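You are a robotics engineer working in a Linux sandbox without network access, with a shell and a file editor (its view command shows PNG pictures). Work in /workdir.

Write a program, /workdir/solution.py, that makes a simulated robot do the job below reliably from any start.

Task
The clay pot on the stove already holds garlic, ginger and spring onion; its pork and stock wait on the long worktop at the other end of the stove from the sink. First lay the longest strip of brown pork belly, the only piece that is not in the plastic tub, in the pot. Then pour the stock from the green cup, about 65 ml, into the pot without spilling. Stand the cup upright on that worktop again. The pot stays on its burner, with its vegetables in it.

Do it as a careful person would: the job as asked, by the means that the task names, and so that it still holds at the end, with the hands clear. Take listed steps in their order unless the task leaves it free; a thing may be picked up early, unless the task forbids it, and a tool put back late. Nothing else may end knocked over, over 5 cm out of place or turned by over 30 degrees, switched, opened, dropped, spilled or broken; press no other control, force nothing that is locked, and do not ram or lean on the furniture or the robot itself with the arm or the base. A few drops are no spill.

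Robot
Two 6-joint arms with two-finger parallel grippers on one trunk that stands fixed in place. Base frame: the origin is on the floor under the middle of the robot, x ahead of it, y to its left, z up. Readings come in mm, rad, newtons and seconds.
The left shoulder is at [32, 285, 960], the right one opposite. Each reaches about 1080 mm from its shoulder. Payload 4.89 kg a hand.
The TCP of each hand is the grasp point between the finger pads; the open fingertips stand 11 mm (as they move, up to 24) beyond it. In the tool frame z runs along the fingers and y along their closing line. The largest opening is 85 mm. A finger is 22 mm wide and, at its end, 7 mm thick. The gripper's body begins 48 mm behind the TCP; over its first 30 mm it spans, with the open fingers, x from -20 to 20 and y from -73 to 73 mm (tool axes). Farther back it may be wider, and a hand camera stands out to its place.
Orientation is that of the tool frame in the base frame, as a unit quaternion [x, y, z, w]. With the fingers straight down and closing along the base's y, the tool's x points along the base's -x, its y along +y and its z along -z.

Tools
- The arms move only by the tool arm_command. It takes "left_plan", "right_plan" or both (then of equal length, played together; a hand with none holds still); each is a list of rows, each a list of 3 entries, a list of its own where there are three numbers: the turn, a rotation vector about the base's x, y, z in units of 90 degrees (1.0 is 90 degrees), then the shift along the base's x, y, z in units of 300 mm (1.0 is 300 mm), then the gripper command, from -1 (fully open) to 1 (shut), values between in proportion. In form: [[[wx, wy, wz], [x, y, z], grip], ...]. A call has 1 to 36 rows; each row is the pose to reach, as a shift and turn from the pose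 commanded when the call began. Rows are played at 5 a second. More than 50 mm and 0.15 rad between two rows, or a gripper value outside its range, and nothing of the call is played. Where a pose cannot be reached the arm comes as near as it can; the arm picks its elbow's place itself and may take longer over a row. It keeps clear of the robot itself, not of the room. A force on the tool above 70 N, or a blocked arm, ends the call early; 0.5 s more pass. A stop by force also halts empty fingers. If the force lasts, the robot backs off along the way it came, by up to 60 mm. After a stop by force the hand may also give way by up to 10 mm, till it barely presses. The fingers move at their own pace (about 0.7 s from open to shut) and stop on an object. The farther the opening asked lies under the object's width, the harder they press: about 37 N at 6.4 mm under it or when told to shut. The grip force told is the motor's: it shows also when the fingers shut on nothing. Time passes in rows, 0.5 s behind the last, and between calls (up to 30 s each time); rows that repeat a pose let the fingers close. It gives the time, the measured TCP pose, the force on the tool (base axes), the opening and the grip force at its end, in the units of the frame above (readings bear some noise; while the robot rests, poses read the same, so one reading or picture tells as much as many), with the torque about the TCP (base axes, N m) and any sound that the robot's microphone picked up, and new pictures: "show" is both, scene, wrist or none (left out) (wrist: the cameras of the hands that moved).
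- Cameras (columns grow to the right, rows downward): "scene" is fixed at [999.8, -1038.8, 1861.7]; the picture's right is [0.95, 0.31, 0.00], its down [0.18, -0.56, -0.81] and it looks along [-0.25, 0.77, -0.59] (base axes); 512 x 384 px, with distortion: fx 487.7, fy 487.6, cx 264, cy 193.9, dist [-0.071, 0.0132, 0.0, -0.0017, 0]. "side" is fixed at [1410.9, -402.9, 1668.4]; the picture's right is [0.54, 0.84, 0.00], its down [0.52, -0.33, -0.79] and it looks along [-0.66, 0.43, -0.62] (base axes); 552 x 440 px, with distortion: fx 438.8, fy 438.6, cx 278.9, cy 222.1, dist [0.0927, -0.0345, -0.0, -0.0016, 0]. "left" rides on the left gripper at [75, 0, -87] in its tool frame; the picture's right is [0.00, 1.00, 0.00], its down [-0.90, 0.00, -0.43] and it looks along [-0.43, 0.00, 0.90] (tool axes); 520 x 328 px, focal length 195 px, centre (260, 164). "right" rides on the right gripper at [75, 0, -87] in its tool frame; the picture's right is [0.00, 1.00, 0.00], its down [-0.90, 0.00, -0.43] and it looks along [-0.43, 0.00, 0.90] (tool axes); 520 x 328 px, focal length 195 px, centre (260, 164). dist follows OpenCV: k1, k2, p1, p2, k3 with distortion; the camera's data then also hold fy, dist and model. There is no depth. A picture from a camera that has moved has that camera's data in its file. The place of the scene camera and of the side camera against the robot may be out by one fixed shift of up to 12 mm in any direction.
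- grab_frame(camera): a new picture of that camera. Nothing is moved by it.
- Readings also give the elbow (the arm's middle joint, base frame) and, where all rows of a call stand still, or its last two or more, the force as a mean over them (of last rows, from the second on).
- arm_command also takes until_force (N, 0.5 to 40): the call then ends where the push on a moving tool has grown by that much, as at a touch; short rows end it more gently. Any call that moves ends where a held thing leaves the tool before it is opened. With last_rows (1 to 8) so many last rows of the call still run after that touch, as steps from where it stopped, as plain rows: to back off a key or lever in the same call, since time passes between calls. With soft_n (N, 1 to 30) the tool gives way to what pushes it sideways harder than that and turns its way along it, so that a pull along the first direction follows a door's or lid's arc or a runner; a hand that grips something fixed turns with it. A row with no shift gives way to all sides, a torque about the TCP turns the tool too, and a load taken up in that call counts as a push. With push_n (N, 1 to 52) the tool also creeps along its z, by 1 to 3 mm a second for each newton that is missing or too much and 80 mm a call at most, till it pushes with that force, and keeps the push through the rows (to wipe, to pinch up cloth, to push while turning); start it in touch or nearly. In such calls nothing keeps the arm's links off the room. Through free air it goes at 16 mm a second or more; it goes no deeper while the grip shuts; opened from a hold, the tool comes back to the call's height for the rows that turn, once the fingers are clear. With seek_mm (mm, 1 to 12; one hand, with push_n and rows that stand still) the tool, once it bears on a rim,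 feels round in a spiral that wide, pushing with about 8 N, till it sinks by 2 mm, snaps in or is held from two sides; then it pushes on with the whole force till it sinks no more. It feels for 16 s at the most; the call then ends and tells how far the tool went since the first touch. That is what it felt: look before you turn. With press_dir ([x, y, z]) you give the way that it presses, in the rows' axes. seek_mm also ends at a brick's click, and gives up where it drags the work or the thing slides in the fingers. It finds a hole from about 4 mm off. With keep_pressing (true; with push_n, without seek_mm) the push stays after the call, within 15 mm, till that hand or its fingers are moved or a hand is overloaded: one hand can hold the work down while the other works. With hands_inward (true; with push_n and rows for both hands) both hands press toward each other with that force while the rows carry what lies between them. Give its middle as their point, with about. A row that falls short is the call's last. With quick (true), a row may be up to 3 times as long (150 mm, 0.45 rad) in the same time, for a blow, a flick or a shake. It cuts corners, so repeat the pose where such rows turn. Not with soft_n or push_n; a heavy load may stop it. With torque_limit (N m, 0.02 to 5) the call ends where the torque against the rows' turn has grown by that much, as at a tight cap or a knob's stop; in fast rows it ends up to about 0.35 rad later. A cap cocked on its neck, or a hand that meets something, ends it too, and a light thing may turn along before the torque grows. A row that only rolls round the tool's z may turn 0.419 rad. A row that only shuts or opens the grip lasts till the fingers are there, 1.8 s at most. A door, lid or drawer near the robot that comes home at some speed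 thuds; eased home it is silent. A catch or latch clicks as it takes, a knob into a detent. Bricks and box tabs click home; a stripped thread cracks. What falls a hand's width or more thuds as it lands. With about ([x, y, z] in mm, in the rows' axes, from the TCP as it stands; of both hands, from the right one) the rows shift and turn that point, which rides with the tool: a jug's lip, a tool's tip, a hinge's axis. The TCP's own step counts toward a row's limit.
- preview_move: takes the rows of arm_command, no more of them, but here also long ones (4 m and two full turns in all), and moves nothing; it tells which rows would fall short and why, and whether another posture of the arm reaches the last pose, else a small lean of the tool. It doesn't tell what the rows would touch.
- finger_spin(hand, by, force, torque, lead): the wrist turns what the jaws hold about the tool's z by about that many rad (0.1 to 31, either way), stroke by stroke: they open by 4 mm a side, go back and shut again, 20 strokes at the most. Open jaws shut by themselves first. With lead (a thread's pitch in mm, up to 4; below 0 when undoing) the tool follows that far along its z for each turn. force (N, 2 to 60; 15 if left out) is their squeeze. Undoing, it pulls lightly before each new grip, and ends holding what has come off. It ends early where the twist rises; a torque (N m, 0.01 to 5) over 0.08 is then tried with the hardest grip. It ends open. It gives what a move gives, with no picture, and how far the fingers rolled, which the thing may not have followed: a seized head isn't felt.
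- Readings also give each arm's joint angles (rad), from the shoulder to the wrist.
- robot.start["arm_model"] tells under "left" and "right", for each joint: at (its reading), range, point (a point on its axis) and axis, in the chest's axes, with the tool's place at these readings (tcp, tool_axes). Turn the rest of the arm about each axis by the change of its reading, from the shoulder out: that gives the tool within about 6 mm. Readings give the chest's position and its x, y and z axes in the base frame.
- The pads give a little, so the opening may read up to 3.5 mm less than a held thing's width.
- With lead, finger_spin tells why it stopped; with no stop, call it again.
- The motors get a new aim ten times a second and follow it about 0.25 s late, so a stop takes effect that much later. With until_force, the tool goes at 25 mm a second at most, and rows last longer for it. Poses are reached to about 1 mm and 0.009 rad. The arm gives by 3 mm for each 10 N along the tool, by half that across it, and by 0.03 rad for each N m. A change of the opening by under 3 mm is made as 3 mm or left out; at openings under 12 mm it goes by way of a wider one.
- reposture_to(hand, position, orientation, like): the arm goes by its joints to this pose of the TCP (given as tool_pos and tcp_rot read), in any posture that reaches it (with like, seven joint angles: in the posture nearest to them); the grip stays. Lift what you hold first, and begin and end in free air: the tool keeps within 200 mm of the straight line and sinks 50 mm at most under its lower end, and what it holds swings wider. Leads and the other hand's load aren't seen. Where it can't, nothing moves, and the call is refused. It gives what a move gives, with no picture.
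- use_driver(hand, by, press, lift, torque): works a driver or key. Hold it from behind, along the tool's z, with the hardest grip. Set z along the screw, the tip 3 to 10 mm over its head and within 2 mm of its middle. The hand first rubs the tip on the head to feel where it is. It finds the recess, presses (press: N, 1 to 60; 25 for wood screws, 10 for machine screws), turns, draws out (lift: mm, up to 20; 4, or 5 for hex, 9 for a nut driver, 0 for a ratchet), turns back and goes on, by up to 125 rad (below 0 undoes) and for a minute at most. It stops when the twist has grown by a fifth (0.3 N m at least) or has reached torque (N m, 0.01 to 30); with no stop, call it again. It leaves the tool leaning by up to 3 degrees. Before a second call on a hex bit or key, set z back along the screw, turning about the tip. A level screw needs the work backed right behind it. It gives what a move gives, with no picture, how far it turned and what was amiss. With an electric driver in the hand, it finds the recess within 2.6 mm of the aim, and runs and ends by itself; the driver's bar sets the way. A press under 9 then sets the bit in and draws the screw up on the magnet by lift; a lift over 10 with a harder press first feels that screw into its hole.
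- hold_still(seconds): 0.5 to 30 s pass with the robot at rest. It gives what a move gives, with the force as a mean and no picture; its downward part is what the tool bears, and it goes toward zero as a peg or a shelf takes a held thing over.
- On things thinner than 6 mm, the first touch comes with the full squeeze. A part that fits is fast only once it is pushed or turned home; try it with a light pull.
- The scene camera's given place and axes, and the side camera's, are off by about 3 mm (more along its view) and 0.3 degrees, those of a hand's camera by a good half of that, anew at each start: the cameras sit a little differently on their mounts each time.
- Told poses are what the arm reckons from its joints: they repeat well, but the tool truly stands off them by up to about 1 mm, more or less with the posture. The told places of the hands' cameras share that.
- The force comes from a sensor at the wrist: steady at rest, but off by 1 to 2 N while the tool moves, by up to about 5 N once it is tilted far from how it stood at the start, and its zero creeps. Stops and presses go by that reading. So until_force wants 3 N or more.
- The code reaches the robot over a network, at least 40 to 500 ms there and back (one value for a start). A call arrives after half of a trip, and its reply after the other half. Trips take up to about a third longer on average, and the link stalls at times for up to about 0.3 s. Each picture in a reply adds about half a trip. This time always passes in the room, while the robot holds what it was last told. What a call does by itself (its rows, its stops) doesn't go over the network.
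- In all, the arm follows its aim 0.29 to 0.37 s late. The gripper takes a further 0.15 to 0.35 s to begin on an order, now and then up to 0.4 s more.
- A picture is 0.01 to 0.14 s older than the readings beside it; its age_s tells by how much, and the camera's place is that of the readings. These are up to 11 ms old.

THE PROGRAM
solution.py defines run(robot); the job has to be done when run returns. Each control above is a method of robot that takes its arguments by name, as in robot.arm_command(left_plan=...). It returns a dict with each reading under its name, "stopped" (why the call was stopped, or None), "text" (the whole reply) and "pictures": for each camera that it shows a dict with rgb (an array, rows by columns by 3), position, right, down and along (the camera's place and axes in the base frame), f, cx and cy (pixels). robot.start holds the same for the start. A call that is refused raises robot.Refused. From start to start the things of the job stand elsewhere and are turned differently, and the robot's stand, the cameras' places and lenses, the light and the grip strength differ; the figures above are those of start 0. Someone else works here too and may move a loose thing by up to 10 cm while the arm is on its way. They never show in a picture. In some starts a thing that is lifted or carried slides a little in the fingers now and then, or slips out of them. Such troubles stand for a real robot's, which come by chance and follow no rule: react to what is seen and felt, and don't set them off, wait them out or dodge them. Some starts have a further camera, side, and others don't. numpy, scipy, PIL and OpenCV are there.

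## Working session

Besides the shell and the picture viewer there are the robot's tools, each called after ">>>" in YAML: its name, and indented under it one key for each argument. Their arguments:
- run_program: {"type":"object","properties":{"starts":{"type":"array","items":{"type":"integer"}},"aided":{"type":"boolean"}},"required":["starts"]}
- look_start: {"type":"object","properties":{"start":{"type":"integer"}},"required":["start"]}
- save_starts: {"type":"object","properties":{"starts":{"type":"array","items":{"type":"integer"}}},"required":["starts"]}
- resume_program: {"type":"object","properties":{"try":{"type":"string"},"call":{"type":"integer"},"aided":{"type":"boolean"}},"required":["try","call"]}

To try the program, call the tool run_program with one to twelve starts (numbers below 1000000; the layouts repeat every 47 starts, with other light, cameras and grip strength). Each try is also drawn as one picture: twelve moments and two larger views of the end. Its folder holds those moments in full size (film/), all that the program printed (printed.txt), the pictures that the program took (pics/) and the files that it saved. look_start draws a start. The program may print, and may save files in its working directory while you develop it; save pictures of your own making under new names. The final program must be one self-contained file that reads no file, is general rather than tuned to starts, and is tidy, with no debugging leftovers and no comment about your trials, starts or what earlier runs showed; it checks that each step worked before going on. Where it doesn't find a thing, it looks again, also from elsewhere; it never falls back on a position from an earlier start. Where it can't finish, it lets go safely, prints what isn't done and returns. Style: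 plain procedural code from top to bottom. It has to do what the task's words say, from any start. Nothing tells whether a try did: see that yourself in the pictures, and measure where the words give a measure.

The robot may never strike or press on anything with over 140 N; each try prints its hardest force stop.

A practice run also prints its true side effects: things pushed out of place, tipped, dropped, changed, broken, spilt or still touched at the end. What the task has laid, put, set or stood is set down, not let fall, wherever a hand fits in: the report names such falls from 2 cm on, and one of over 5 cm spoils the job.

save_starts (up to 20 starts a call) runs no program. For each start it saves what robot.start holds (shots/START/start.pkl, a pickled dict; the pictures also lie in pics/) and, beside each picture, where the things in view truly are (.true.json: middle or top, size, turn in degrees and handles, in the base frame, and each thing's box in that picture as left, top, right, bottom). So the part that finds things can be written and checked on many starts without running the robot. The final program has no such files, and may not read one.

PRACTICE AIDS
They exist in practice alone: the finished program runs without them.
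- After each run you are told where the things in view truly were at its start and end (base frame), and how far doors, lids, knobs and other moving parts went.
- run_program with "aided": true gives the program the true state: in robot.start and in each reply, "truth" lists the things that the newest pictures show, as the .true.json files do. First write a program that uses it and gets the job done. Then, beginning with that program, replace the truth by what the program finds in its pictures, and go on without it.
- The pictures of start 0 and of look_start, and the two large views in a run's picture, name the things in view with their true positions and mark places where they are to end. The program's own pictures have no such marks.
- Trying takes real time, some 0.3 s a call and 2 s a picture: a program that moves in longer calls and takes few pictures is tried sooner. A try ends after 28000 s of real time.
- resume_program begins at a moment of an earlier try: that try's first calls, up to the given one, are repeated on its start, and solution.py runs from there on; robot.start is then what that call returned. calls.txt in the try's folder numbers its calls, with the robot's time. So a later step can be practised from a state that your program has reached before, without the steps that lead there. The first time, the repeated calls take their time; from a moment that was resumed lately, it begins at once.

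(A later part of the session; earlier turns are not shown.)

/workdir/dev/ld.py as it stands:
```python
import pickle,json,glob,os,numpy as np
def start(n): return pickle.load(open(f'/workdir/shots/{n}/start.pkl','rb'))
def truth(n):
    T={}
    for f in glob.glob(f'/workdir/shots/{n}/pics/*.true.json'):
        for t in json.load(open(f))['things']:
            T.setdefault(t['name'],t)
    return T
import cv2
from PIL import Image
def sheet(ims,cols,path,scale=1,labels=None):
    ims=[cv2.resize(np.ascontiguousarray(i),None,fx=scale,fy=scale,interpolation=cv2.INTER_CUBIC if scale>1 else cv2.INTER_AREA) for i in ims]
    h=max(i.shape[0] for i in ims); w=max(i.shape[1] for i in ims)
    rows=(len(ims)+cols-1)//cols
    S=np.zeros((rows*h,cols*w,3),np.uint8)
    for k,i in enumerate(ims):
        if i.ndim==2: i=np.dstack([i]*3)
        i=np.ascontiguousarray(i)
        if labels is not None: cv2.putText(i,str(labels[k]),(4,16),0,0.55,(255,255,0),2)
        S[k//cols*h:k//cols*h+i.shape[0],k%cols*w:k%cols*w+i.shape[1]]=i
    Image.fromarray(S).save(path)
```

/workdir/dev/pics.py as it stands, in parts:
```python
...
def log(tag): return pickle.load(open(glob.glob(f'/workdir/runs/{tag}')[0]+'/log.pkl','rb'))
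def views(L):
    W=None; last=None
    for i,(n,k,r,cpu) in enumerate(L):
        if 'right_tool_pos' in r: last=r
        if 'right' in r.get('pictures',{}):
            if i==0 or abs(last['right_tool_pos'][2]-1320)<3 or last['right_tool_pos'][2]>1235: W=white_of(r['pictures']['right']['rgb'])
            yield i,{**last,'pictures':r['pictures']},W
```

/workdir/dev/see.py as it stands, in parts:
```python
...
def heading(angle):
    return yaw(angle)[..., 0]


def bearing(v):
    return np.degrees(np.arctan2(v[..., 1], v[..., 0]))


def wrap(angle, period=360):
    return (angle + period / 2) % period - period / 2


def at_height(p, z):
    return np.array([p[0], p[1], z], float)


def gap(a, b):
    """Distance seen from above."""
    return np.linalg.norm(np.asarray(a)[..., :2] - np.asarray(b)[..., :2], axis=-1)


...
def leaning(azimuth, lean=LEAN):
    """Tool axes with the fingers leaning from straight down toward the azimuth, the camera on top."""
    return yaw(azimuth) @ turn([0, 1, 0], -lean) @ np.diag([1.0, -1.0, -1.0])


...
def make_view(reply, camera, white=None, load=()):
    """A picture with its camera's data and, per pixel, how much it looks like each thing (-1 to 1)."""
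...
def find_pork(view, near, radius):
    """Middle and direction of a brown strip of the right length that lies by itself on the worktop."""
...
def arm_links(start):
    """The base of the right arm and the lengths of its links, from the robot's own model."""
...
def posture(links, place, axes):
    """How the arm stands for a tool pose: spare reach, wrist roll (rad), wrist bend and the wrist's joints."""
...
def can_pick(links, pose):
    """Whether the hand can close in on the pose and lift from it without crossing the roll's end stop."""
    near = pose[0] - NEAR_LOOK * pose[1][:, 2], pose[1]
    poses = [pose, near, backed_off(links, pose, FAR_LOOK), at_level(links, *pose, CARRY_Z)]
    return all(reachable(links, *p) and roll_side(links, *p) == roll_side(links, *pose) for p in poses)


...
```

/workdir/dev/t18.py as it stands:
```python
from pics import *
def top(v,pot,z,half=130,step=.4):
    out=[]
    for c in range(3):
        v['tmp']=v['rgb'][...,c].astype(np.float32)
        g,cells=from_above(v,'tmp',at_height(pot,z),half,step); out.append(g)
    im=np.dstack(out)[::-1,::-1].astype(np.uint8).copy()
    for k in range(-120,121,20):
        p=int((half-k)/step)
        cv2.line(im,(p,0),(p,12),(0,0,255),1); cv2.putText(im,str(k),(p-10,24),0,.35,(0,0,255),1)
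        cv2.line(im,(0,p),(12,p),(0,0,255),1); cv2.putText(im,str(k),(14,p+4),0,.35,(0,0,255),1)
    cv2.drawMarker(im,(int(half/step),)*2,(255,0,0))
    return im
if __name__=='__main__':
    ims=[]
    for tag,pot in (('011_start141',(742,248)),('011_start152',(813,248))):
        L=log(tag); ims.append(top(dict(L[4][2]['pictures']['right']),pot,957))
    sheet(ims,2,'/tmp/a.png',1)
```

```bash
cd /workdir/dev && cat p_job.py; cat p_log.py p_check.py; cat mk.sh
```

```text
# ---------------------------------------------------------------- moving

def begin(robot):
    """What the program keeps track of; load is the held thing's outline in the tool frame."""
    start = robot.start
    return SimpleNamespace(robot=robot, reply=start, links=arm_links(start), opening=85.0, load=None, rests=[],
                           white=white_of(start["pictures"]["right"]["rgb"]), pot=None, shade=None)


def play(arm, places, axes, hand="right", **options):
    """Send rows of tool poses. Returns whether a touch ended them, where one was asked for."""
    grip = 1 - 2 * arm.opening / 85
    for first in range(0, len(places), 36):
        here, now = tool_pose(arm.reply, hand)
        turns = Rotation.from_matrix(axes[first:first + 36] @ now.T).as_rotvec() / (np.pi / 2)
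        shifts = (places[first:first + 36] - here) / 300
        rows = [[spin.tolist(), shift.tolist(), grip] for spin, shift in zip(turns, shifts)]
        arm.reply = arm.robot.arm_command(**{hand + "_plan": rows}, **options)
        stopped = arm.reply["stopped"]
        if arm.load is not None and arm.reply["right_grip_width"] < 2:
            arm.load = None
            raise Setback("the load slipped out of the fingers")
        if stopped and "until_force" in options:
            return True
        if stopped:
            raise Setback(stopped)
    if np.linalg.norm(tool_pose(arm.reply, hand)[0] - places[-1]) > 12:
        raise Setback("the arm fell short of its aim")
    return False


def glide(arm, *stops, **options):
    play(arm, *path_through(arm.links, tool_pose(arm.reply), stops), **options)


def feel_toward(arm, goal, speed, force):
    """Go straight toward the goal; returns whether the hand or its load touched something on the way."""
    here, axes = tool_pose(arm.reply)
    count = int(np.ceil(5 * np.linalg.norm(goal - here) / speed))
    return play(arm, np.linspace(here, goal, count + 1)[1:], np.array([axes] * count), until_force=force)


def set_fingers(arm, opening):
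    arm.opening = opening
    here, axes = tool_pose(arm.reply)
    play(arm, np.array([here, here]), np.array([axes, axes]))
    return arm.reply["right_grip_width"]


def rise(arm):
    """Lift the hand clear of the things on the worktop and of the pot."""
    here, axes = tool_pose(arm.reply)
    if here[2] < CARRY_Z - 25:
        glide(arm, (at_level(arm.links, here, axes, here[2] + 25), SLOW), (at_level(arm.links, here, axes, CARRY_Z), FAST))


def travel(arm, pose):
    """Take the empty hand to a pose; if the wrist has to roll round for it, that is done high up."""
    here = tool_pose(arm.reply)
    direct = reachable(arm.links, *path_through(arm.links, here, [(pose, FAST)]), margin=0).all()
    if not direct or angle_between(pose[1], here[1]) > 100:
        rise(arm)
        place, axes = at_level(arm.links, *pose, max(pose[0][2], CARRY_Z))
        like = [0.2, 0.3, 0.0, 1.2, 1.9, 1.57, float(posture(arm.links, place, axes).roll)]
        arm.reply = arm.robot.reposture_to(hand="right", position=place.tolist(), like=like,
                                           orientation=Rotation.from_matrix(axes).as_quat().tolist())
        if arm.reply["stopped"]:
            raise Setback(arm.reply["stopped"])
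    glide(arm, (pose, FAST))


def route(arm, pose):
    """Stops that lift a load, take it along the lane and end high above the pose."""
    links = arm.links
    here, axes = tool_pose(arm.reply)
    stops = [(at_level(links, here, axes, here[2] + lift), speed)
             for lift, speed in ((20, SLOW), (90, 130)) if here[2] + lift < CARRY_Z]
    goal = bearing(pose[0] - links.base)
    for angle in (bearing(here - links.base), goal):
        stops.append((at_level(links, links.base + LANE * heading(angle), yaw(angle - goal) @ pose[1], CARRY_Z), FAST))
    return stops + [(at_level(links, *pose, CARRY_Z), 160)]


def park_left_hand(arm):
    """Move the idle hand out to its side, away from the stove."""
    here, axes = tool_pose(arm.reply, "left")
    share = (1 - np.cos(np.linspace(0, np.pi, 21)[1:])) / 2
    play(arm, here + np.outer(share, at_height(PARKING, here[2]) - here), np.array([axes] * len(share)), "left")


# ---------------------------------------------------------------- looking and handling

def look(arm, camera="right"):
    reply = {**arm.reply, "pictures": arm.robot.grab_frame(camera=camera)["pictures"]}
    if camera != "right":
        return make_view(reply, camera)
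    return make_view(reply, camera, arm.white, [] if arm.load is None else [arm.load])


def views_of_kitchen(arm):
    """Fresh pictures from one lookout after another, then from the fixed cameras."""
    arm.opening = 85.0
    for angle, radius, z in LOOKOUTS:
        travel(arm, (at_height(arm.links.base + radius * heading(angle), z), leaning(angle + 5)))
        view = look(arm)
        arm.white = white_of(view["rgb"])
        yield view
    for camera in arm.robot.start["pictures"]:
        if camera not in ("left", "right"):
            yield look(arm, camera)


def search(arm, views, find, name):
    """The thing as the first of the views that shows it has it, and that view."""
    for view in views:
        thing = find(view, arm.links.base + 720 * heading(15), 620)
        if thing is not None:
            return thing, view
    raise Setback(f"{name} is nowhere to be seen")


def best_grasp(arm, options):
    """One of the first options, if possible one for which the wrist need not roll round."""
    if not options:
        raise Setback("there is no way to take hold")
    side = roll_side(arm.links, *tool_pose(arm.reply))
    return next((pose for pose in options[:4] if roll_side(arm.links, *pose) == side), options[0])


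def small_shift(arm, place, find):
    """How far a fresh look puts the thing from this place; None if it has been moved."""
    thing = find(look(arm), place, 60)
    return thing[0] - place if thing is not None and gap(thing[0], place) < 15 else None


def close_in(arm, thing, find, grasps, opening):
    """Bring the open fingers round a thing, looking at it from afar, from near by and on arrival."""
    links, arm.opening = arm.links, opening
    for _ in range(4):
        travel(arm, backed_off(links, best_grasp(arm, grasps(thing)), FAR_LOOK))
        thing = find(look(arm), thing[0], 170)
        if thing is None:
            raise Setback("the thing is no longer where it was seen")
        grasp = best_grasp(arm, grasps(thing))
        travel(arm, backed_off(links, grasp, NEAR_LOOK))
        shift = small_shift(arm, thing[0], find)
        if shift is not None:
            thing, grasp = (thing[0] + shift, thing[1]), (grasp[0] + shift, grasp[1])
            glide(arm, (backed_off(links, grasp, NEAR_LOOK - 15), SLOW))
            feel_toward(arm, grasp[0], 22, 5)
            arrived = np.linalg.norm(tool_pose(arm.reply)[0] - grasp[0]) < 5
            if arrived and small_shift(arm, thing[0], find) is not None:
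                return thing, grasp
        glide(arm, (backed_off(links, grasp, NEAR_LOOK), SLOW), (backed_off(links, grasp, FAR_LOOK), FAST))
    raise Setback("the fingers did not get round the thing")


def take(arm, grasp, widths, outline):
    """Shut the fingers, and make sure that they hold something of the right width."""
    opening = arm.opening
    if not widths[0] < set_fingers(arm, 0) < widths[1]:
        set_fingers(arm, opening)
        raise Setback("the fingers did not get the right hold")
    arm.load, arm.rests = (outline - grasp[0]) @ grasp[1], [grasp]


def set_down(arm, pose, speed, highest):
    """Lower the load till it stands, no more than so far above the pose, then let go and rise."""
    place = pose[0]
    for _ in range(4):
        before = tool_pose(arm.reply)[0]
        if not feel_toward(arm, at_height(place, max(before[2] - 60, place[2] - 30)), speed, 3):
            raise Setback("nothing was felt under the load")
        here, axes = tool_pose(arm.reply)
        if before[2] - here[2] < 4 or here[2] < place[2] + 5:
            break
    if here[2] > place[2] + highest:
        raise Setback("something is in the way under the load")
    arm.load, arm.opening = None, arm.reply["right_grip_width"] + 19
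    free = here + 28 * (UP - axes[2, 1] * axes[:, 1])
    lifted = at_level(arm.links, free, axes, free[2])
    places, turns = path_through(arm.links, (here, axes), [(lifted, 70), (backed_off(arm.links, lifted, 130), FAST)])
    play(arm, np.array([here, *places]), np.array([axes, *turns]))


def hovering(links, pose):
    return at_level(links, *pose, pose[0][2] + HOVER)


def put_on_worktop(arm):
    """Set the load down on the first of its resting places that proves free."""
    while arm.load is not None:
        pose = arm.rests.pop(0)
        try:
            if np.linalg.norm(tool_pose(arm.reply)[0] - pose[0]) > HOVER + 10:
                glide(arm, *route(arm, pose), (hovering(arm.links, pose), 130))
            set_down(arm, pose, 18, 22 if arm.rests else np.inf)
        except Setback as why:
            if not arm.rests or arm.load is None:
                raise
            print("Trying another place:", why)


# ---------------------------------------------------------------- the job

def inspect_pot(arm):
    """Measure the pot from close by; returns whether the pork lies in it."""
    views = views_of_kitchen(arm)
    if arm.pot is None:
        views = itertools.chain((make_view(arm.robot.start, camera) for camera in arm.robot.start["pictures"]), views)
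    rough = arm.pot
    for _ in range(4):
        if rough is None:
            rough, _ = search(arm, views, find_pot, "the pot")
        outward = bearing(rough - arm.links.base)
        side = roll_side(arm.links, *tool_pose(arm.reply))
        arm.opening = 85.0
        travel(arm, (at_height(rough - 150 * heading(outward), 1170), leaning(pinch_azimuths(arm.links, rough, side, 4))))
        view = look(arm)
        arm.pot = rough = find_pot(view, rough, 150)
        if arm.pot is not None:
            shade = shade_in_pot(view, arm.pot)
            if arm.shade is None:
                arm.shade = shade
            return pork_in_pot(shade, arm.shade)
    raise Setback("the pot cannot be made out from close by")


def pot_has_moved(arm):
    """Look at the pot again, past the load, and take its new place if it has one."""
    pot = find_pot(look(arm), arm.pot, 130)
    moved = pot is not None and gap(pot, arm.pot) > 35
    if moved:
        arm.pot = pot
    return moved


def lay_pork(arm):
    links = arm.links
    if inspect_pot(arm):
        return
    pork, _ = search(arm, views_of_kitchen(arm), find_pork, "the pork strip")
    pork, grasp = close_in(arm, pork, find_pork, lambda pork: pork_grasps(links, pork), 75.0)
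    bed = pork_bed(links, arm.pot, grasp)
    take(arm, grasp, (30, 54), pork_shape(*pork))
    glide(arm, *route(arm, bed))
    if pot_has_moved(arm):
        bed = pork_bed(links, arm.pot, grasp)
    glide(arm, *((at_level(links, *bed, bed[0][2] + height), speed) for height, speed in ((90, 130), (30, 90))))
    set_down(arm, bed, 10, 28)
    if not inspect_pot(arm):
        raise Setback("the pork is not seen in the pot")


def cup_rests(arm, spots, side):
    """Poses that stand the cup on roomy places near the stove, the best first."""
    places, room = spots
    score = np.minimum(room, 95) - 0.04 * gap(places, arm.pot)
    rests = []
    while len(rests) < 3 and (score > -np.inf).any():
        rim = places[score.argmax()] + CUP_HEIGHT * UP
        pose = pinch_pose(rim, yaw(pinch_azimuths(arm.links, rim, side, 6)), side)
        usable = can_pick(arm.links, pose) and gap(rim, arm.links.base) < LANE + 100
        score[gap(places, rim) < (70 if usable else 15)] = -np.inf
        if usable:
            rests.append(pose)
    return rests


def tip_cup(arm, poses):
    """Pour, then right the cup and bring it over its resting place.

    Stock in the hot pot sets the vegetables dancing, so nothing from here on takes longer than it must.
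    """
    links, rest = arm.links, arm.rests[0]
    lifts = np.linspace(CARRY_Z - poses[0][0][2], 0, len(poses))
    way_back = [at_level(links, place, axes, place[2] + lift) for (place, axes), lift in zip(poses, lifts)]
    try:
        glide(arm, *zip(poses, np.interp(POUR_TILTS, [0, 20, 60, 80], [100, 130, 130, 190])))
    except Setback:
        reached = np.argmin([angle_between(axes, tool_pose(arm.reply)[1]) for _, axes in poses])
        glide(arm, *((pose, FAST) for pose in way_back[reached::-1]))
        raise
    stops = [(pose, BRISK) for pose in way_back[:2:-1] + [at_level(links, *rest, CARRY_Z)]]
    glide(arm, *stops, (hovering(links, rest), 250), quick=True, show="wrist")


def cup_is_empty(arm, side):
    place, axes = tool_pose(arm.reply)
    offset, pinch_axes = pinch_pose(np.zeros(3), np.eye(3), side)
    return not stock_in_cup(make_view(arm.reply, "right", arm.white), place - axes @ pinch_axes.T @ offset)


def pour_stock(arm):
    links = arm.links
    pours = {side: plan_pour(links, arm.pot, side) for side in (1, -1)}
    sides = [side for side in pours if pours[side]]
    cup, view = search(arm, views_of_kitchen(arm), find_cup, "the green cup")
    spots = free_spots(view, links.base + 720 * heading(15), 400)
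    cup, grasp = close_in(arm, cup, find_cup, lambda cup: cup_grasps(links, cup, sides), 26.0)
    side = roll_side(links, *grasp)
    rests, poses = cup_rests(arm, spots, side), pours[side]
    take(arm, grasp, (3.5, 11), cup_shape(cup[0]))
    arm.rests[:0] = rests
    first_width = arm.reply["right_grip_width"]
    for _ in range(2):
        glide(arm, *route(arm, poses[0]))
        if pot_has_moved(arm):
            raise Setback("the pot has been moved")
        if arm.reply["right_grip_width"] < first_width - 1.6:
            raise Setback("the cup has slid too far in the fingers to pour with")
        tip_cup(arm, poses)
        if cup_is_empty(arm, side):
            return
    raise Setback("stock is still seen in the cup")


def stand_cup(arm):
    put_on_worktop(arm)
    search(arm, itertools.chain([look(arm)], views_of_kitchen(arm)), find_cup, "an upright green cup")


def let_go(arm):
    """After a setback: put down what is held, and lift the hand clear."""
    try:
        arm.reply = arm.robot.hold_still(seconds=0.5)
        put_on_worktop(arm)
        rise(arm)
    except (Setback, arm.robot.Refused) as why:
        print("Could not get clear:", why)


def succeeds(arm, step):
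    for _ in range(ATTEMPTS):
        try:
            step(arm)
            return True
        except (Setback, arm.robot.Refused) as why:
            print("Setback:", why)
            let_go(arm)
    return False


def run(robot):
    arm = begin(robot)
    steps = [("move the left hand aside", park_left_hand), ("lay the pork in the pot", lay_pork),
             ("pour the stock into the pot", pour_stock), ("stand the cup on the worktop", stand_cup)]
    while steps and succeeds(arm, steps[0][1]):
        steps.pop(0)
    print("Not done: " + "; ".join(name for name, _ in steps) if steps else "Done.")


import pickle, time
_run = run
class _Logged:
    def __init__(s, r): s.r, s.log, s.start, s.Refused, s.t = r, [('start', {}, r.start, 0)], r.start, r.Refused, time.process_time()
    def __getattr__(s, n):
        def f(**k):
            cpu = time.process_time() - s.t
            x = getattr(s.r, n)(**k); s.log.append((n, k, x, cpu)); s.t = time.process_time(); return x
        return f
def run(robot):
    L = _Logged(robot)
    try: _run(L)
    finally: pickle.dump(L.log, open('log.pkl', 'wb'))
_run0 = _run
def _run(robot):
    global begin
    arms = []; b = begin
    def begin(r): arms.append(b(r)); return arms[0]
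    _run0(robot); arm = arms[0]; robot.log.append(('end', {}, {'time': arm.reply['time']}, 0))
    arm.opening = 85; side = roll_side(arm.links, *tool_pose(arm.reply))
    glide(arm, ((at_height(arm.pot - 110 * heading(44), 1140), leaning(pinch_azimuths(arm.links, arm.pot, side, 4))), 400), quick=True, show='wrist')
cd /workdir/dev; cat p_base.py p_see.py p_plan.py p_job.py > see.py; cp see.py ../solution.py
if [ "$1" != final ]; then cat p_log.py >> ../solution.py; fi; python -c "import see"
```

```bash
cd /workdir/dev && cat show.py pics.py endcheck.py; ls /workdir; ls /workdir/runs 2>/dev/null | tail -20; python show.py 021_start4 v | head -80
```

```text
import sys
from ld import *; from see import *
d=glob.glob(f'/workdir/runs/{sys.argv[1]}*')[0]; L=pickle.load(open(d+'/log.pkl','rb')); ims=[]; lab=[]
for i,(n,k,r,cpu) in enumerate(L):
    if len(sys.argv)>2 and 'right_tool_pos' in r:
        print(i,n[:4],len(k.get('right_plan',[])) or '',round(r['time'],1),'cpu%.1f'%cpu if cpu>.15 else '',np.round(r['right_tool_pos']).astype(int),r['right_grip_width'],r['right_wrist_force'][2],(r['stopped'] or '')[:60])
    if 'right' in r.get('pictures',{}): ims.append(r['pictures']['right']['rgb']); lab.append(i)
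sheet(ims,4,'/tmp/a.png',.7,lab)
import sys
from ld import *; from see import *
def log(tag): return pickle.load(open(glob.glob(f'/workdir/runs/{tag}')[0]+'/log.pkl','rb'))
def views(L):
    W=None; last=None
    for i,(n,k,r,cpu) in enumerate(L):
        if 'right_tool_pos' in r: last=r
        if 'right' in r.get('pictures',{}):
            if i==0 or abs(last['right_tool_pos'][2]-1320)<3 or last['right_tool_pos'][2]>1235: W=white_of(r['pictures']['right']['rgb'])
            yield i,{**last,'pictures':r['pictures']},W
"""endcheck.py RUN: timing after the pour, sounds, ginger truth and last look into the pot"""
from pics import *
from t18 import top
ims=[];lab=[]
for d in sorted(glob.glob(f'/workdir/runs/{sys.argv[1]}_start*')):
    L=pickle.load(open(d+'/log.pkl','rb')); n=int(d.split('start')[1]); pot=np.array(truth(n%47)['clay pot']['centre'])
    q=[i for i,x in enumerate(L) if x[1].get('quick')][0]; t0=L[q-1][2]['time']; e=[x for x in L if x[0]=='end']
    r=L[-1][2]
    print(n,'pour end ->',round(e[0][2]['time']-t0,1) if e else '',[(x[2]['heard'],round(x[2]['time']-t0,1)) for x in L if x[2].get('heard')],
          [(int(t['size'][1]),*np.int_(t['centre']-at_height(pot,950)).tolist()) for t in r.get('truth',[]) if 'ginger' in t['name']])
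    if len(sys.argv)>2: print('   ',[(x[0][:4],round(x[2]['time']-t0,1)) for x in L[q-2:] if 'time' in x[2]])
    ims.append(r['pictures']['right']['rgb'][30:220,165:355]); lab.append(n)
sheet([cv2.resize(i,None,fx=2,fy=2,interpolation=cv2.INTER_CUBIC) for i in ims],4,'/tmp/a.png',1,lab)
dev
pics
runs
shots
solution.py
start0
015_start141
016_start141
017_start141
018_start141
019_start20
019_start27
019_start7
019_start8
020_start10
020_start141
020_start151
020_start152
020_start27
020_start8
021_start141
021_start152
021_start36
021_start4
021_start5
021_start8
0 star  0.0  [ 378  -86 1239] 85.1 0.0 
1 arm_  4.8  [ 378  -86 1239] 85.1 0.1 
2 repo  8.6  [ 668  177 1170] 85.1 -0.3 
3 arm_ 4 10.2  [ 669  176 1170] 85.1 -0.8 
5 arm_ 16 14.5  [ 507 -275 1320] 85.1 -1.3 
7 repo  18.2 cpu0.3 [ 679 -226 1143] 85.1 -0.2 
8 arm_ 4 19.8  [ 679 -226 1143] 75.2 -0.2 
10 arm_ 7 22.4  [ 675 -231 1013] 75.2 0.3 
12 arm_ 5 24.6  [ 674 -231  998] 75.2 0.8 
13 arm_ 13 28.0  [ 675 -230  943] 75.2 -0.1 
15 arm_ 14 32.0  [ 674 -231 1143] 75.2 -0.7 
16 arm_ 4 33.6  [ 675 -231 1143] 75.2 -1.1 
18 arm_ 7 36.2  [ 675 -230 1013] 75.2 0.0 
20 arm_ 5 38.4  [ 675 -230  998] 75.2 0.1 
21 arm_ 13 41.8  [ 676 -230  943] 75.2 0.3 
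23 arm_ 14 45.8  [ 674 -231 1143] 75.2 -0.5 
24 arm_ 4 47.5  [ 675 -230 1143] 75.2 -0.7 
26 arm_ 7 50.0  [ 675 -231 1013] 75.2 0.3 
28 arm_ 5 52.2  [ 674 -231  998] 75.2 -0.3 
29 arm_ 13 55.6  [ 675 -230  943] 75.2 -0.2 
31 arm_ 14 59.7  [ 674 -230 1143] 75.2 -0.7 
32 arm_ 4 61.3  [ 675 -230 1144] 75.2 -0.8 
34 arm_ 7 64.0  [ 676 -230 1012] 75.2 0.5 
36 arm_ 5 66.2  [ 675 -231  998] 75.2 -0.4 
37 arm_ 13 69.6  [ 675 -231  943] 75.2 -0.4 
39 arm_ 14 73.6  [ 674 -230 1142] 75.2 -0.8 
40 hold  74.8  [ 674 -230 1142] 75.2 -0.9 
41 arm_ 17 79.0  [ 670  182 1170] 85.1 -0.7 
43 arm_ 16 83.4  [ 507 -274 1320] 85.1 -0.8 
45 repo  87.0 cpu0.4 [ 677 -225 1143] 85.1 -0.1 
46 arm_ 4 88.6  [ 678 -226 1143] 75.2 -0.6 
48 arm_ 7 91.2  [ 675 -230 1012] 75.2 0.3 
50 arm_ 5 93.4  [ 675 -230  998] 75.2 -0.2 
51 arm_ 13 96.8  [ 676 -230  944] 75.2 -0.1 
53 arm_ 14 100.8  [ 674 -231 1143] 75.2 -1.7 
54 arm_ 4 102.4  [ 675 -231 1143] 75.2 -1.7 
56 arm_ 7 105.0  [ 675 -229 1013] 75.2 -0.6 
58 arm_ 5 107.1  [ 674 -231  998] 75.2 -0.3 
59 arm_ 13 110.5  [ 675 -231  944] 75.2 -0.2 
61 arm_ 14 114.5  [ 674 -230 1142] 75.2 -1.0 
62 arm_ 4 116.1  [ 675 -231 1143] 75.2 -1.0 
64 arm_ 7 118.7  [ 675 -230 1012] 75.2 -0.4 
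66 arm_ 5 120.8  [ 674 -231  998] 75.2 0.0 
67 arm_ 13 124.3  [ 675 -230  943] 75.2 0.0 
69 arm_ 14 128.2  [ 675 -231 1142] 75.2 -0.5 
70 arm_ 4 129.9  [ 675 -231 1143] 75.2 -0.9 
72 arm_ 7 132.5  [ 675 -230 1013] 75.2 -0.4 
74 arm_ 5 134.7  [ 675 -231  998] 75.2 0.5 
75 arm_ 13 138.1  [ 676 -231  944] 75.2 -0.2 
77 arm_ 14 142.1  [ 674 -231 1143] 75.2 -1.2 
78 hold  143.3  [ 674 -231 1143] 75.2 -1.0 
79 arm_ 17 147.5  [ 670  183 1170] 85.1 -1.1 
81 arm_ 16 151.8  [ 507 -274 1320] 85.1 -1.1 
83 repo  155.5 cpu0.4 [ 678 -225 1143] 85.1 -0.6 
84 arm_ 4 157.3  [ 678 -224 1144] 75.2 -0.5 
86 arm_ 7 159.9  [ 674 -231 1013] 75.2 0.2 
88 arm_ 5 162.0  [ 674 -230  998] 75.2 -0.7 
89 arm_ 13 165.4  [ 674 -231  943] 75.2 0.0 
91 arm_ 14 169.4  [ 674 -231 1143] 75.2 -0.9 
92 arm_ 4 171.0  [ 674 -231 1143] 75.2 -1.2 
94 arm_ 7 173.6  [ 675 -230 1012] 75.2 -0.2 
96 arm_ 5 175.8  [ 675 -230  998] 75.2 0.5 
97 arm_ 13 179.2  [ 675 -231  944] 75.2 0.1 
99 arm_ 14 183.2  [ 674 -230 1142] 75.2 -1.2 
100 arm_ 4 184.8  [ 675 -231 1143] 75.2 -0.9 
102 arm_ 7 187.4  [ 675 -230 1013] 75.2 0.2 
104 arm_ 5 189.5  [ 674 -231  998] 75.2 -0.1 
105 arm_ 13 192.9  [ 675 -231  943] 75.2 0.3 
107 arm_ 14 196.9  [ 675 -231 1143] 75.2 -0.6 
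108 arm_ 4 198.5  [ 675 -231 1144] 75.2 -1.5 
110 arm_ 7 201.2  [ 675 -230 1012] 75.2 -0.5 
112 arm_ 5 203.3  [ 674 -230  998] 75.2 -0.8 
113 arm_ 13 206.7  [ 676 -231  943] 75.2 0.6 
115 arm_ 14 210.8  [ 675 -230 1143] 75.2 -1.6 
116 hold  212.0  [ 675 -230 1143] 75.2 -1.8 
117 arm_ 17 216.2  [ 670  183 1170] 85.1 -1.1 
119 arm_ 16 220.5  [ 507 -275 1320] 85.1 -1.5 
121 repo  224.2 cpu0.3 [ 679 -225 1143] 85.1 -0.2 
122 arm_ 4 226.2  [ 679 -225 1143] 75.2 0.0 
124 arm_ 7 228.8  [ 674 -232 1014] 75.2 -0.4 
```

```bash
cd /workdir/dev && cat > t30.py <<'EOF'
from pics import *
ims=[];lab=[]
for tag,idx in (('021_start4',[9,11,14]),('021_start36',None)):
    L=log(tag)
    if idx is None:
        for i,(n,k,r,cpu) in enumerate(L[:45]):
            if 'right_tool_pos' in r: print(i,n[:4],round(r['time'],1),np.round(r['right_tool_pos']).astype(int),r['right_grip_width'],(r['stopped'] or '')[:60])
        idx=[i for i,x in enumerate(L) if x[0]=='grab_frame'][2:5]
    tr=[t for t in L[0][2]['truth'] if 'pork' in t['name']]
    print([(t['name'],t['centre'],t.get('turn'),t['size']) for t in tr])
    for i,r,W in views(L):
        if i in idx:
            v=make_view(r,'right',W)
            t=[t for t in tr if t['size'][0]>140][0] if tr else None
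            f=find_pork(v,np.array(r['right_tool_pos']),100)
            print(tag,i,f)
            im=v['rgb'].copy()
            ims+= [im, np.uint8(np.dstack([v['brown']]*3)*127+127), np.uint8(np.dstack([v['pale']]*3)*127+127)]; lab+=[i]*3
sheet(ims,3,'/tmp/a.png',.8,lab)
EOF
python t30.py; cat /workdir/runs/021_start36/printed.txt
```

```text
[('long pork belly strip', [676.0, -230.0, 934.0], None, [150.0, 42.0, 48.0])]
021_start4 9 (array([ 674.86421044, -230.77469352,  934.        ]), np.float64(131.91659953167556))
021_start4 11 (array([ 674.76325488, -230.79417249,  934.        ]), np.float64(130.94711192863875))
021_start4 14 None
0 star 0.0 [ 376  -96 1318] 85.3 
1 arm_ 4.8 [ 376  -96 1318] 85.3 
2 repo 8.5 [ 709  211 1170] 85.3 
3 arm_ 10.1 [ 709  211 1170] 85.3 
5 arm_ 14.7 [ 507 -274 1321] 85.3 
7 repo 18.0 [ 775    9 1140] 85.3 
8 arm_ 19.7 [ 785   15 1116] 75.2 
10 arm_ 22.3 [ 858  -28 1003] 75.2 
12 arm_ 24.8 [ 793    9 1116] 75.2 
13 arm_ 26.4 [ 792    8 1116] 75.2 
15 arm_ 29.1 [ 858  -27 1004] 75.2 
17 arm_ 31.6 [ 794   10 1116] 75.2 
18 arm_ 33.3 [ 794    9 1117] 75.2 
20 arm_ 35.9 [ 858  -27 1003] 75.2 
22 arm_ 38.5 [ 791    8 1116] 75.2 
23 arm_ 40.1 [ 791    8 1116] 75.2 
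25 arm_ 42.7 [ 859  -28 1003] 75.2 
27 arm_ 45.3 [ 793    8 1117] 75.2 
28 hold 46.5 [ 793    8 1116] 75.2 
29 repo 49.2 [ 705  219 1170] 75.2 
30 arm_ 51.2 [ 706  219 1170] 85.3 
32 arm_ 55.8 [ 507 -274 1320] 85.3 
34 repo 59.0 [ 777   11 1141] 85.3 
35 arm_ 60.6 [ 788   17 1116] 75.2 
37 hold 62.3 [ 788   17 1116] 75.2 
38 repo 65.0 [ 705  219 1170] 75.2 
39 arm_ 66.6 [ 705  219 1170] 85.3 
41 arm_ 71.2 [ 508 -275 1319] 85.3 
43 repo 74.4 [ 778   11 1140] 85.3 
44 arm_ 76.0 [ 788   18 1116] 75.2 
[('long pork belly strip', [876.0, -50.0, 934.0], None, [150.0, 42.0, 48.0])]
021_start36 9 (array([882.07648494, -52.86921388, 934.        ]), np.float64(132.5300628569599))
021_start36 11 None
021_start36 14 (array([880.2462279 , -54.33421001, 934.        ]), np.float64(130.26926707312856))
Setback: the fingers did not get round the thing
Setback: there is no way to take hold
Setback: the fingers did not get round the thing
Setback: the fingers did not get round the thing
Setback: the fingers did not get round the thing
Not done: lay the pork in the pot; pour the stock into the pot; stand the cup on the worktop
Traceback (most recent call last):
  File "solution.py", line 856, in run
    try: _run(L)
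         ~~~~^^^
  File "solution.py", line 865, in _run
    glide(arm, ((at_height(arm.pot - 110 * heading(44), 1140), leaning(pinch_azimuths(arm.links, arm.pot, side, 4))), 400), quick=True, show='wrist')
    ~~~~~^^^^^^^^^^^^^^^^^^^^^^^^^^^^^^^^^^^^^^^^^^^^^^^^^^^^^^^^^^^^^^^^^^^^^^^^^^^^^^^^^^^^^^^^^^^^^^^^^^^^^^^^^^^^^^^^^^^^^^^^^^^^^^^^^^^^^^^^^^^^
  File "solution.py", line 525, in glide
    play(arm, *path_through(arm.links, tool_pose(arm.reply), stops), **options)
    ~~~~^^^^^^^^^^^^^^^^^^^^^^^^^^^^^^^^^^^^^^^^^^^^^^^^^^^^^^^^^^^^^^^^^^^^^^^
  File "solution.py", line 520, in play
    raise Setback("the arm fell short of its aim")
<run_path>.Setback: the arm fell short of its aim
```

View /tmp/a.png

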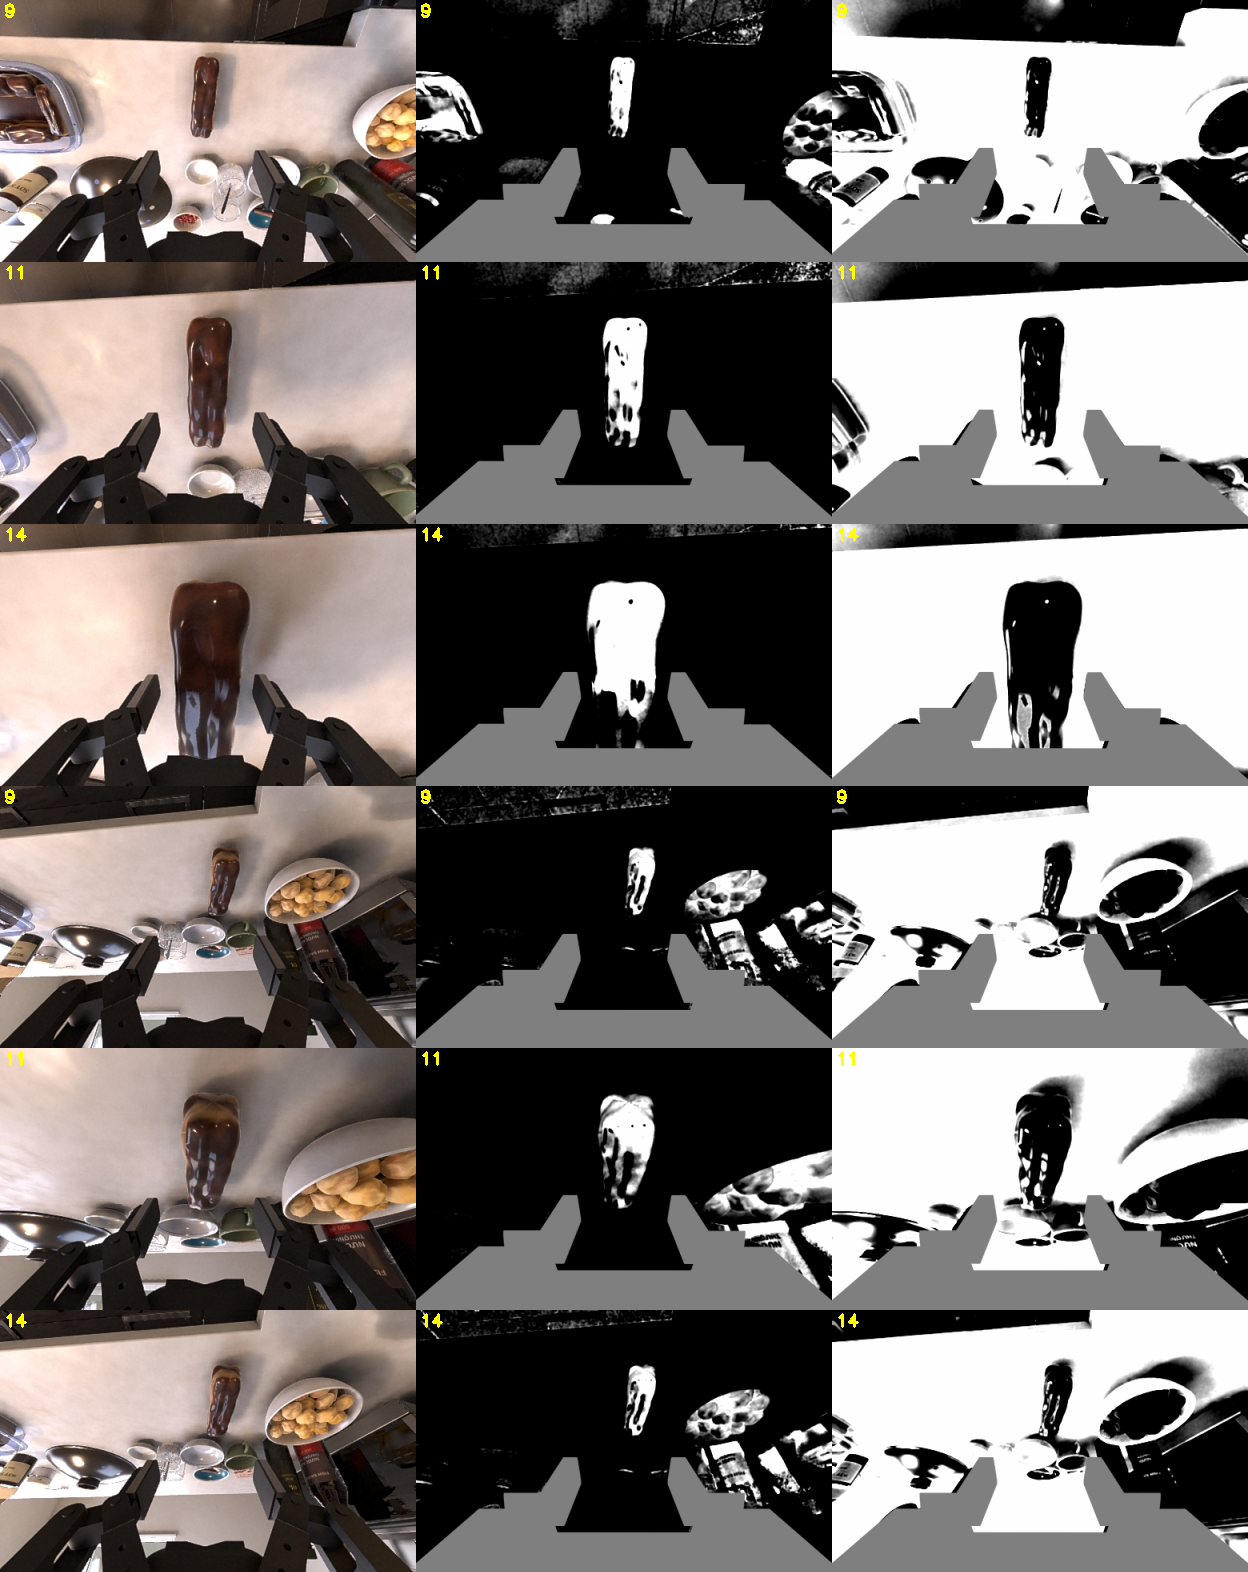

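```bash
cd /workdir/dev; cat t27.py; cat t25.py; cat ds.py; cat harvest.py; cat ld.py
```

```text
from pics import *
import collections
l=arm_links(start(0)); out=[]
for n in range(47):
    T=truth(n); t=T['long pork belly strip']; pot=np.array(T['clay pot']['centre']); res=[]
    for sh in [np.zeros(3)]+[90*heading(a) for a in range(0,360,60)]:
        p=np.array(t['centre'])+sh; G=pork_grasps(l,(p,t['yaw']))
        if not G: res.append('none'); continue
        for g in G[:2]:
            try: b=pork_bed(l,pot,g)
            except Setback: res.append('nobed'); continue
            arm=SimpleNamespace(links=l,reply={'right_tool_pos':g[0],'right_tcp_rot':Rotation.from_matrix(g[1]).as_quat()})
            P,A=path_through(l,g,route(arm,b)+[(at_level(l,*b,b[0][2]+h),s) for h,s in ((90,130),(30,90))])
            st=posture(l,P,A); ok=reachable(l,P,A,0).all() and abs(np.diff(st.roll)).max()<1
            step=max(np.linalg.norm(np.diff(P,axis=0),axis=1).max()/50,max(np.radians(angle_between(a,c)) for a,c in zip(A,A[1:]))/.15)
            if not ok or step>.97: res.append(f'path{st.spare.min():.0f},{step:.2f}')
            out.append((int(gap(pot,l.base)),round(np.degrees(np.arccos(min(1,-g[1][2,2])))),round(np.degrees(np.arcsin(abs(b[1][2,1])))),round(wrist_clearance(l,P,A,pot)),round(gap(b[0],pot)/5)*5))
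    if res: print(n,res)
print(sorted(collections.Counter(out).items()))
from t20 import *
import collections, types, sys
from multiprocessing import Pool
src=open('see.py').read()
def variant(thr,bonus,core,ins,out):
    s=src.replace('red + 0.25 * np.clip(0.4 - light, 0, 1) - 0.17',f'red + {bonus} * np.clip(0.4 - light, 0, 1) - {thr}')
    s=s.replace('np.minimum(core + 0.15, border + 0.45) + 0.3 * core',f'np.minimum(core + {core}, border + 0.45) + 0.3 * core')
    s=s.replace('inside > 0.5 and outside < 0.25 * min(in_sight, 1)',f'inside > {ins} and outside < {out}')
    m=types.ModuleType('m'); exec(s,m.__dict__); return m
V=[variant(.17,.25,.15,.5,'0.25*min(in_sight,1)'),variant(.2,.1,.4,.45,'0.2'),variant(.22,.1,.5,.4,'0.2'),variant(.22,.25,.35,.45,'0.2')]
C=list(calls('find_pork'))
def one(job):
    if job[0]=='start':
        _,n,cam=job; va=(start(n),cam); a=(np.array([755,-234,0]),620); ref=np.array(truth(n)['long pork belly strip']['centre']); key=cam
    else:
        tag,i,_,va,a,x=C[job[1]]; ref=None if x is None else x[0]; z=va[0]['pictures'][va[1]]['position'][2]
        key='look' if z>1300 else 'far' if z>1180 else 'near' if z>1090 else 'arr'; job=(tag[-3:],i)
    res=[m.find_pork(m.make_view(*va),*a) for m in V]
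    if ref is None: return 'odd',(job,key,[None if p is None else p[0][:2].round().astype(int).tolist() for p in res])
    return key,([np.nan if p is None else gap(p[0],ref) for p in res],job)
jobs=[('start',n,c) for n in range(60) for c in start(n)['pictures'] if c!='left']+[('run',k) for k in range(len(C))]
R=collections.defaultdict(list)
with Pool(2) as P:
    for x in P.map(one,jobs): R[x[0]].append(x[1])
for k,w in R.items():
    if k=='odd':
        for x in w: print(x)
        continue
    v=np.array([x[0] for x in w]); print(k,len(v),'missed',np.isnan(v).sum(0),'median',np.nanmedian(v,0).round(1),'p95',np.nanpercentile(v,95,0).round(1),'>30',(v>30).sum(0))
    if k in('look','far','near','arr'): print([(x[1],np.round(x[0])) for x in w if not (np.array(x[0])<6).all()])
from ld import *; import see; from see import *
def calls(name=None,pat='*'):
    for f in sorted(glob.glob(f'/workdir/dev/data/{pat}.pkl')):
        for c in pickle.load(open(f,'rb')):
            if name in (None,c[2]): yield c
def layer(v,k): return np.dstack([np.uint8((v[k]+1)*127)]*3)
"""Replays logged runs with their own solution.py and stores each finder call in data/RUN.pkl"""
import sys,os,glob,pickle,runpy,io,contextlib,numpy as np
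os.makedirs('data',exist_ok=True)
for d in sorted(glob.glob('/workdir/runs/0*_start*')):
    tag=os.path.basename(d)
    if int(tag[:3])<9 or os.path.exists(f'data/{tag}.pkl') or not os.path.exists(d+'/log.pkl'): continue
    L=pickle.load(open(d+'/log.pkl','rb')); G={}
    exec(open(d+'/solution.py').read().split('import pickle, time')[0],G)
    class R:
        start=L[0][2]; Refused=type('Refused',(Exception,),{}); i=0
        def __getattr__(s,n):
            def f(**k):
                s.i+=1; assert L[s.i][0]==n,(s.i,n); return L[s.i][2]
            return f
    r=R(); out=[]; mv=G['make_view']
    def make_view(*a):
        v=mv(*a); v['args']=a; return v
    G['make_view']=make_view
    for name in ('find_pork','find_cup','find_pot','shade_in_pot','stock_in_cup','free_spots'):
        if name not in G: continue
        def w(v,*a,f=G[name],name=name):
            x=f(v,*a); out.append((tag,r.i,name,v['args'],a,None if name=='free_spots' else x)); return x
        G[name]=w
    try:
        with contextlib.redirect_stdout(io.StringIO()): G['run'](r)
    except Exception as e: print(tag,'replay diverged',repr(e))
    pickle.dump(out,open(f'data/{tag}.pkl','wb'))
import pickle,json,glob,os,numpy as np
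def start(n): return pickle.load(open(f'/workdir/shots/{n}/start.pkl','rb'))
def truth(n):
    T={}
    for f in glob.glob(f'/workdir/shots/{n}/pics/*.true.json'):
        for t in json.load(open(f))['things']:
            T.setdefault(t['name'],t)
    return T
import cv2
from PIL import Image
def sheet(ims,cols,path,scale=1,labels=None):
    ims=[cv2.resize(np.ascontiguousarray(i),None,fx=scale,fy=scale,interpolation=cv2.INTER_CUBIC if scale>1 else cv2.INTER_AREA) for i in ims]
    h=max(i.shape[0] for i in ims); w=max(i.shape[1] for i in ims)
    rows=(len(ims)+cols-1)//cols
    S=np.zeros((rows*h,cols*w,3),np.uint8)
    for k,i in enumerate(ims):
        if i.ndim==2: i=np.dstack([i]*3)
        i=np.ascontiguousarray(i)
        if labels is not None: cv2.putText(i,str(labels[k]),(4,16),0,0.55,(255,255,0),2)
        S[k//cols*h:k//cols*h+i.shape[0],k%cols*w:k%cols*w+i.shape[1]]=i
    Image.fromarray(S).save(path)
```

```bash
cd /workdir/dev && python harvest.py; cat t20.py; python - <<'EOF'
from pics import *
l=arm_links(start(0)); print(l)
for n in range(47):
    T=truth(n); t=T['long pork belly strip']; p=np.array(t['centre']); pot=np.array(T['clay pot']['centre'])
    o=bearing(p-l.base); rel=wrap(t['yaw']-o,180)
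    ends=sorted((t['yaw'],t['yaw']+180),key=lambda e:abs(wrap(e-o)))
    m=[next((a for a in range(0,61,5) if can_pick(l,(at_height(q,943),leaning(ends[0],a)))),None) for q in (p,p+50*heading(o),p+100*heading(o))]
    print(n,int(gap(p,l.base)),int(o),'rel',int(rel),'min lean',m,'pot',int(gap(pot,l.base)), 'roll %.2f'%posture(l,at_height(p,943),leaning(ends[0],10)).roll)
EOF
```

```text
from ds import *
import json
from PIL import Image
def pic_reply(path, width=85.):
    j=json.load(open(path.replace('.png','.json'))); j={k:(np.array(v) if isinstance(v,list) else v) for k,v in j.items()}
    j['rgb']=np.array(Image.open(path).convert('RGB'))
    cam=np.array([j['right'],j['down'],j['along']]).T
    own=np.array([[0,1,0],[-.9,0,-.43],[-.43,0,.9]]).T; own=own/np.linalg.norm(own,axis=0)
    axes=Rotation.from_matrix(cam@own.T); place=j['position']-axes.as_matrix()@[75,0,-87]
    return {'pictures':{'right':j},'right_tool_pos':place,'right_tcp_rot':axes.as_quat(),'right_grip_width':width}
if __name__=='__main__':
    fs=sorted(glob.glob('../runs/019_start8/pics/*_right.png')); ims=[];lab=[]
    for f in fs:
        r=pic_reply(f); z=r['right_tool_pos'][2]
        if z>1230 and len(ims)<8 and not f.endswith('000_right.png'):
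            v=make_view(r,'right'); p=find_pork(v,np.array([755,-234,0]),620); print(f[-14:],r['right_tool_pos'].round(),p)
            ims+= [v['rgb'],layer(v,'brown')]; lab+=[f[-13:-10],'']
    C=[c for c in calls('find_pork','011_start151')]
    for c in C[1:4]+C[8:9]:
        v=make_view(*c[3]); ims+=[v['rgb'],layer(v,'brown')]; lab+=[c[1],c[5] is not None]
    sheet(ims,4,'/tmp/a.png',.75,lab)
namespace(base=array([  60.1, -420.1,  960. ]), span=np.float64(817.0604002064468), side=np.float64(133.97934034556), link=np.float64(99.97614174774796), hand=np.float64(242.012))
0 689 23 rel 36 min lean [0, 0, 0] pot 954 roll 2.27
1 801 18 rel 8 min lean [0, 0, 10] pot 1054 roll 2.81
2 620 14 rel 76 min lean [0, 0, 0] pot 954 roll 1.53
3 683 14 rel -55 min lean [0, 0, 0] pot 1004 roll -2.33
4 644 17 rel -65 min lean [0, 0, 0] pot 1004 roll -2.17
5 854 24 rel -46 min lean [0, 15, 25] pot 1054 roll -2.47
6 778 22 rel 55 min lean [0, 0, 10] pot 1004 roll 1.95
7 709 16 rel -56 min lean [0, 0, 0] pot 954 roll -2.30
8 793 21 rel -20 min lean [0, 0, 10] pot 954 roll -2.94
9 659 15 rel -60 min lean [0, 0, 0] pot 1004 roll -2.25
10 704 22 rel 25 min lean [0, 0, 0] pot 1054 roll 2.47
11 659 8 rel 42 min lean [0, 0, 0] pot 1005 roll 2.15
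12 708 18 rel 67 min lean [0, 0, 0] pot 954 roll 1.72
13 610 12 rel 32 min lean [0, 0, 0] pot 1004 roll 2.31
14 684 18 rel -15 min lean [None, None, None] pot 956 roll -3.06
15 775 23 rel 34 min lean [0, 0, 5] pot 1005 roll 2.33
16 697 15 rel 55 min lean [0, 0, 0] pot 1004 roll 1.93
17 583 18 rel -29 min lean [0, 0, 0] pot 1004 roll -2.84
18 745 26 rel 10 min lean [0, 0, 0] pot 1004 roll 2.76
19 780 24 rel 62 min lean [0, 0, 10] pot 1054 roll 1.82
20 567 15 rel -36 min lean [0, 0, 0] pot 954 roll -2.72
21 633 12 rel 64 min lean [0, 0, 0] pot 1006 roll 1.74
22 581 17 rel -41 min lean [0, 0, 0] pot 1004 roll -2.62
23 786 24 rel 49 min lean [0, 0, 10] pot 1004 roll 2.06
24 748 24 rel 50 min lean [0, 0, 0] pot 1004 roll 2.03
25 664 19 rel -65 min lean [0, 0, 0] pot 1004 roll -2.15
26 730 19 rel 23 min lean [0, 0, 0] pot 1004 roll 2.52
27 759 18 rel -44 min lean [0, 0, 0] pot 956 roll -2.51
28 770 22 rel 0 min lean [0, 0, 5] pot 1054 roll 2.97
29 731 26 rel 19 min lean [0, 0, 0] pot 1004 roll 2.59
30 772 17 rel 58 min lean [0, 0, 5] pot 1004 roll 1.91
31 765 22 rel -75 min lean [0, 0, 5] pot 954 roll -1.95
32 631 11 rel 6 min lean [0, 0, 0] pot 956 roll 2.80
33 573 10 rel -6 min lean [10, None, None] pot 1004 roll 3.01
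34 674 16 rel 63 min lean [0, 0, 0] pot 1004 roll 1.77
35 673 15 rel -39 min lean [0, 0, 0] pot 1004 roll -2.63
36 895 24 rel -77 min lean [30, None, None] pot 1054 roll -1.90
37 693 10 rel 74 min lean [0, 0, 0] pot 1006 roll 1.58
38 605 16 rel 50 min lean [0, 0, 0] pot 954 roll 1.98
39 603 7 rel 29 min lean [0, 0, 0] pot 954 roll 2.37
40 571 18 rel -10 min lean [None, None, None] pot 954 roll 3.09
41 724 17 rel 77 min lean [0, 0, 0] pot 1054 roll 1.55
42 755 22 rel 20 min lean [0, 0, 0] pot 1004 roll 2.59
43 741 20 rel 59 min lean [0, 0, 0] pot 1004 roll 1.87
44 595 7 rel 24 min lean [0, 0, 0] pot 1004 roll 2.44
45 614 16 rel -11 min lean [None, None, None] pot 1004 roll 3.12
46 786 16 rel 33 min lean [0, 0, 5] pot 1054 roll 2.36
```

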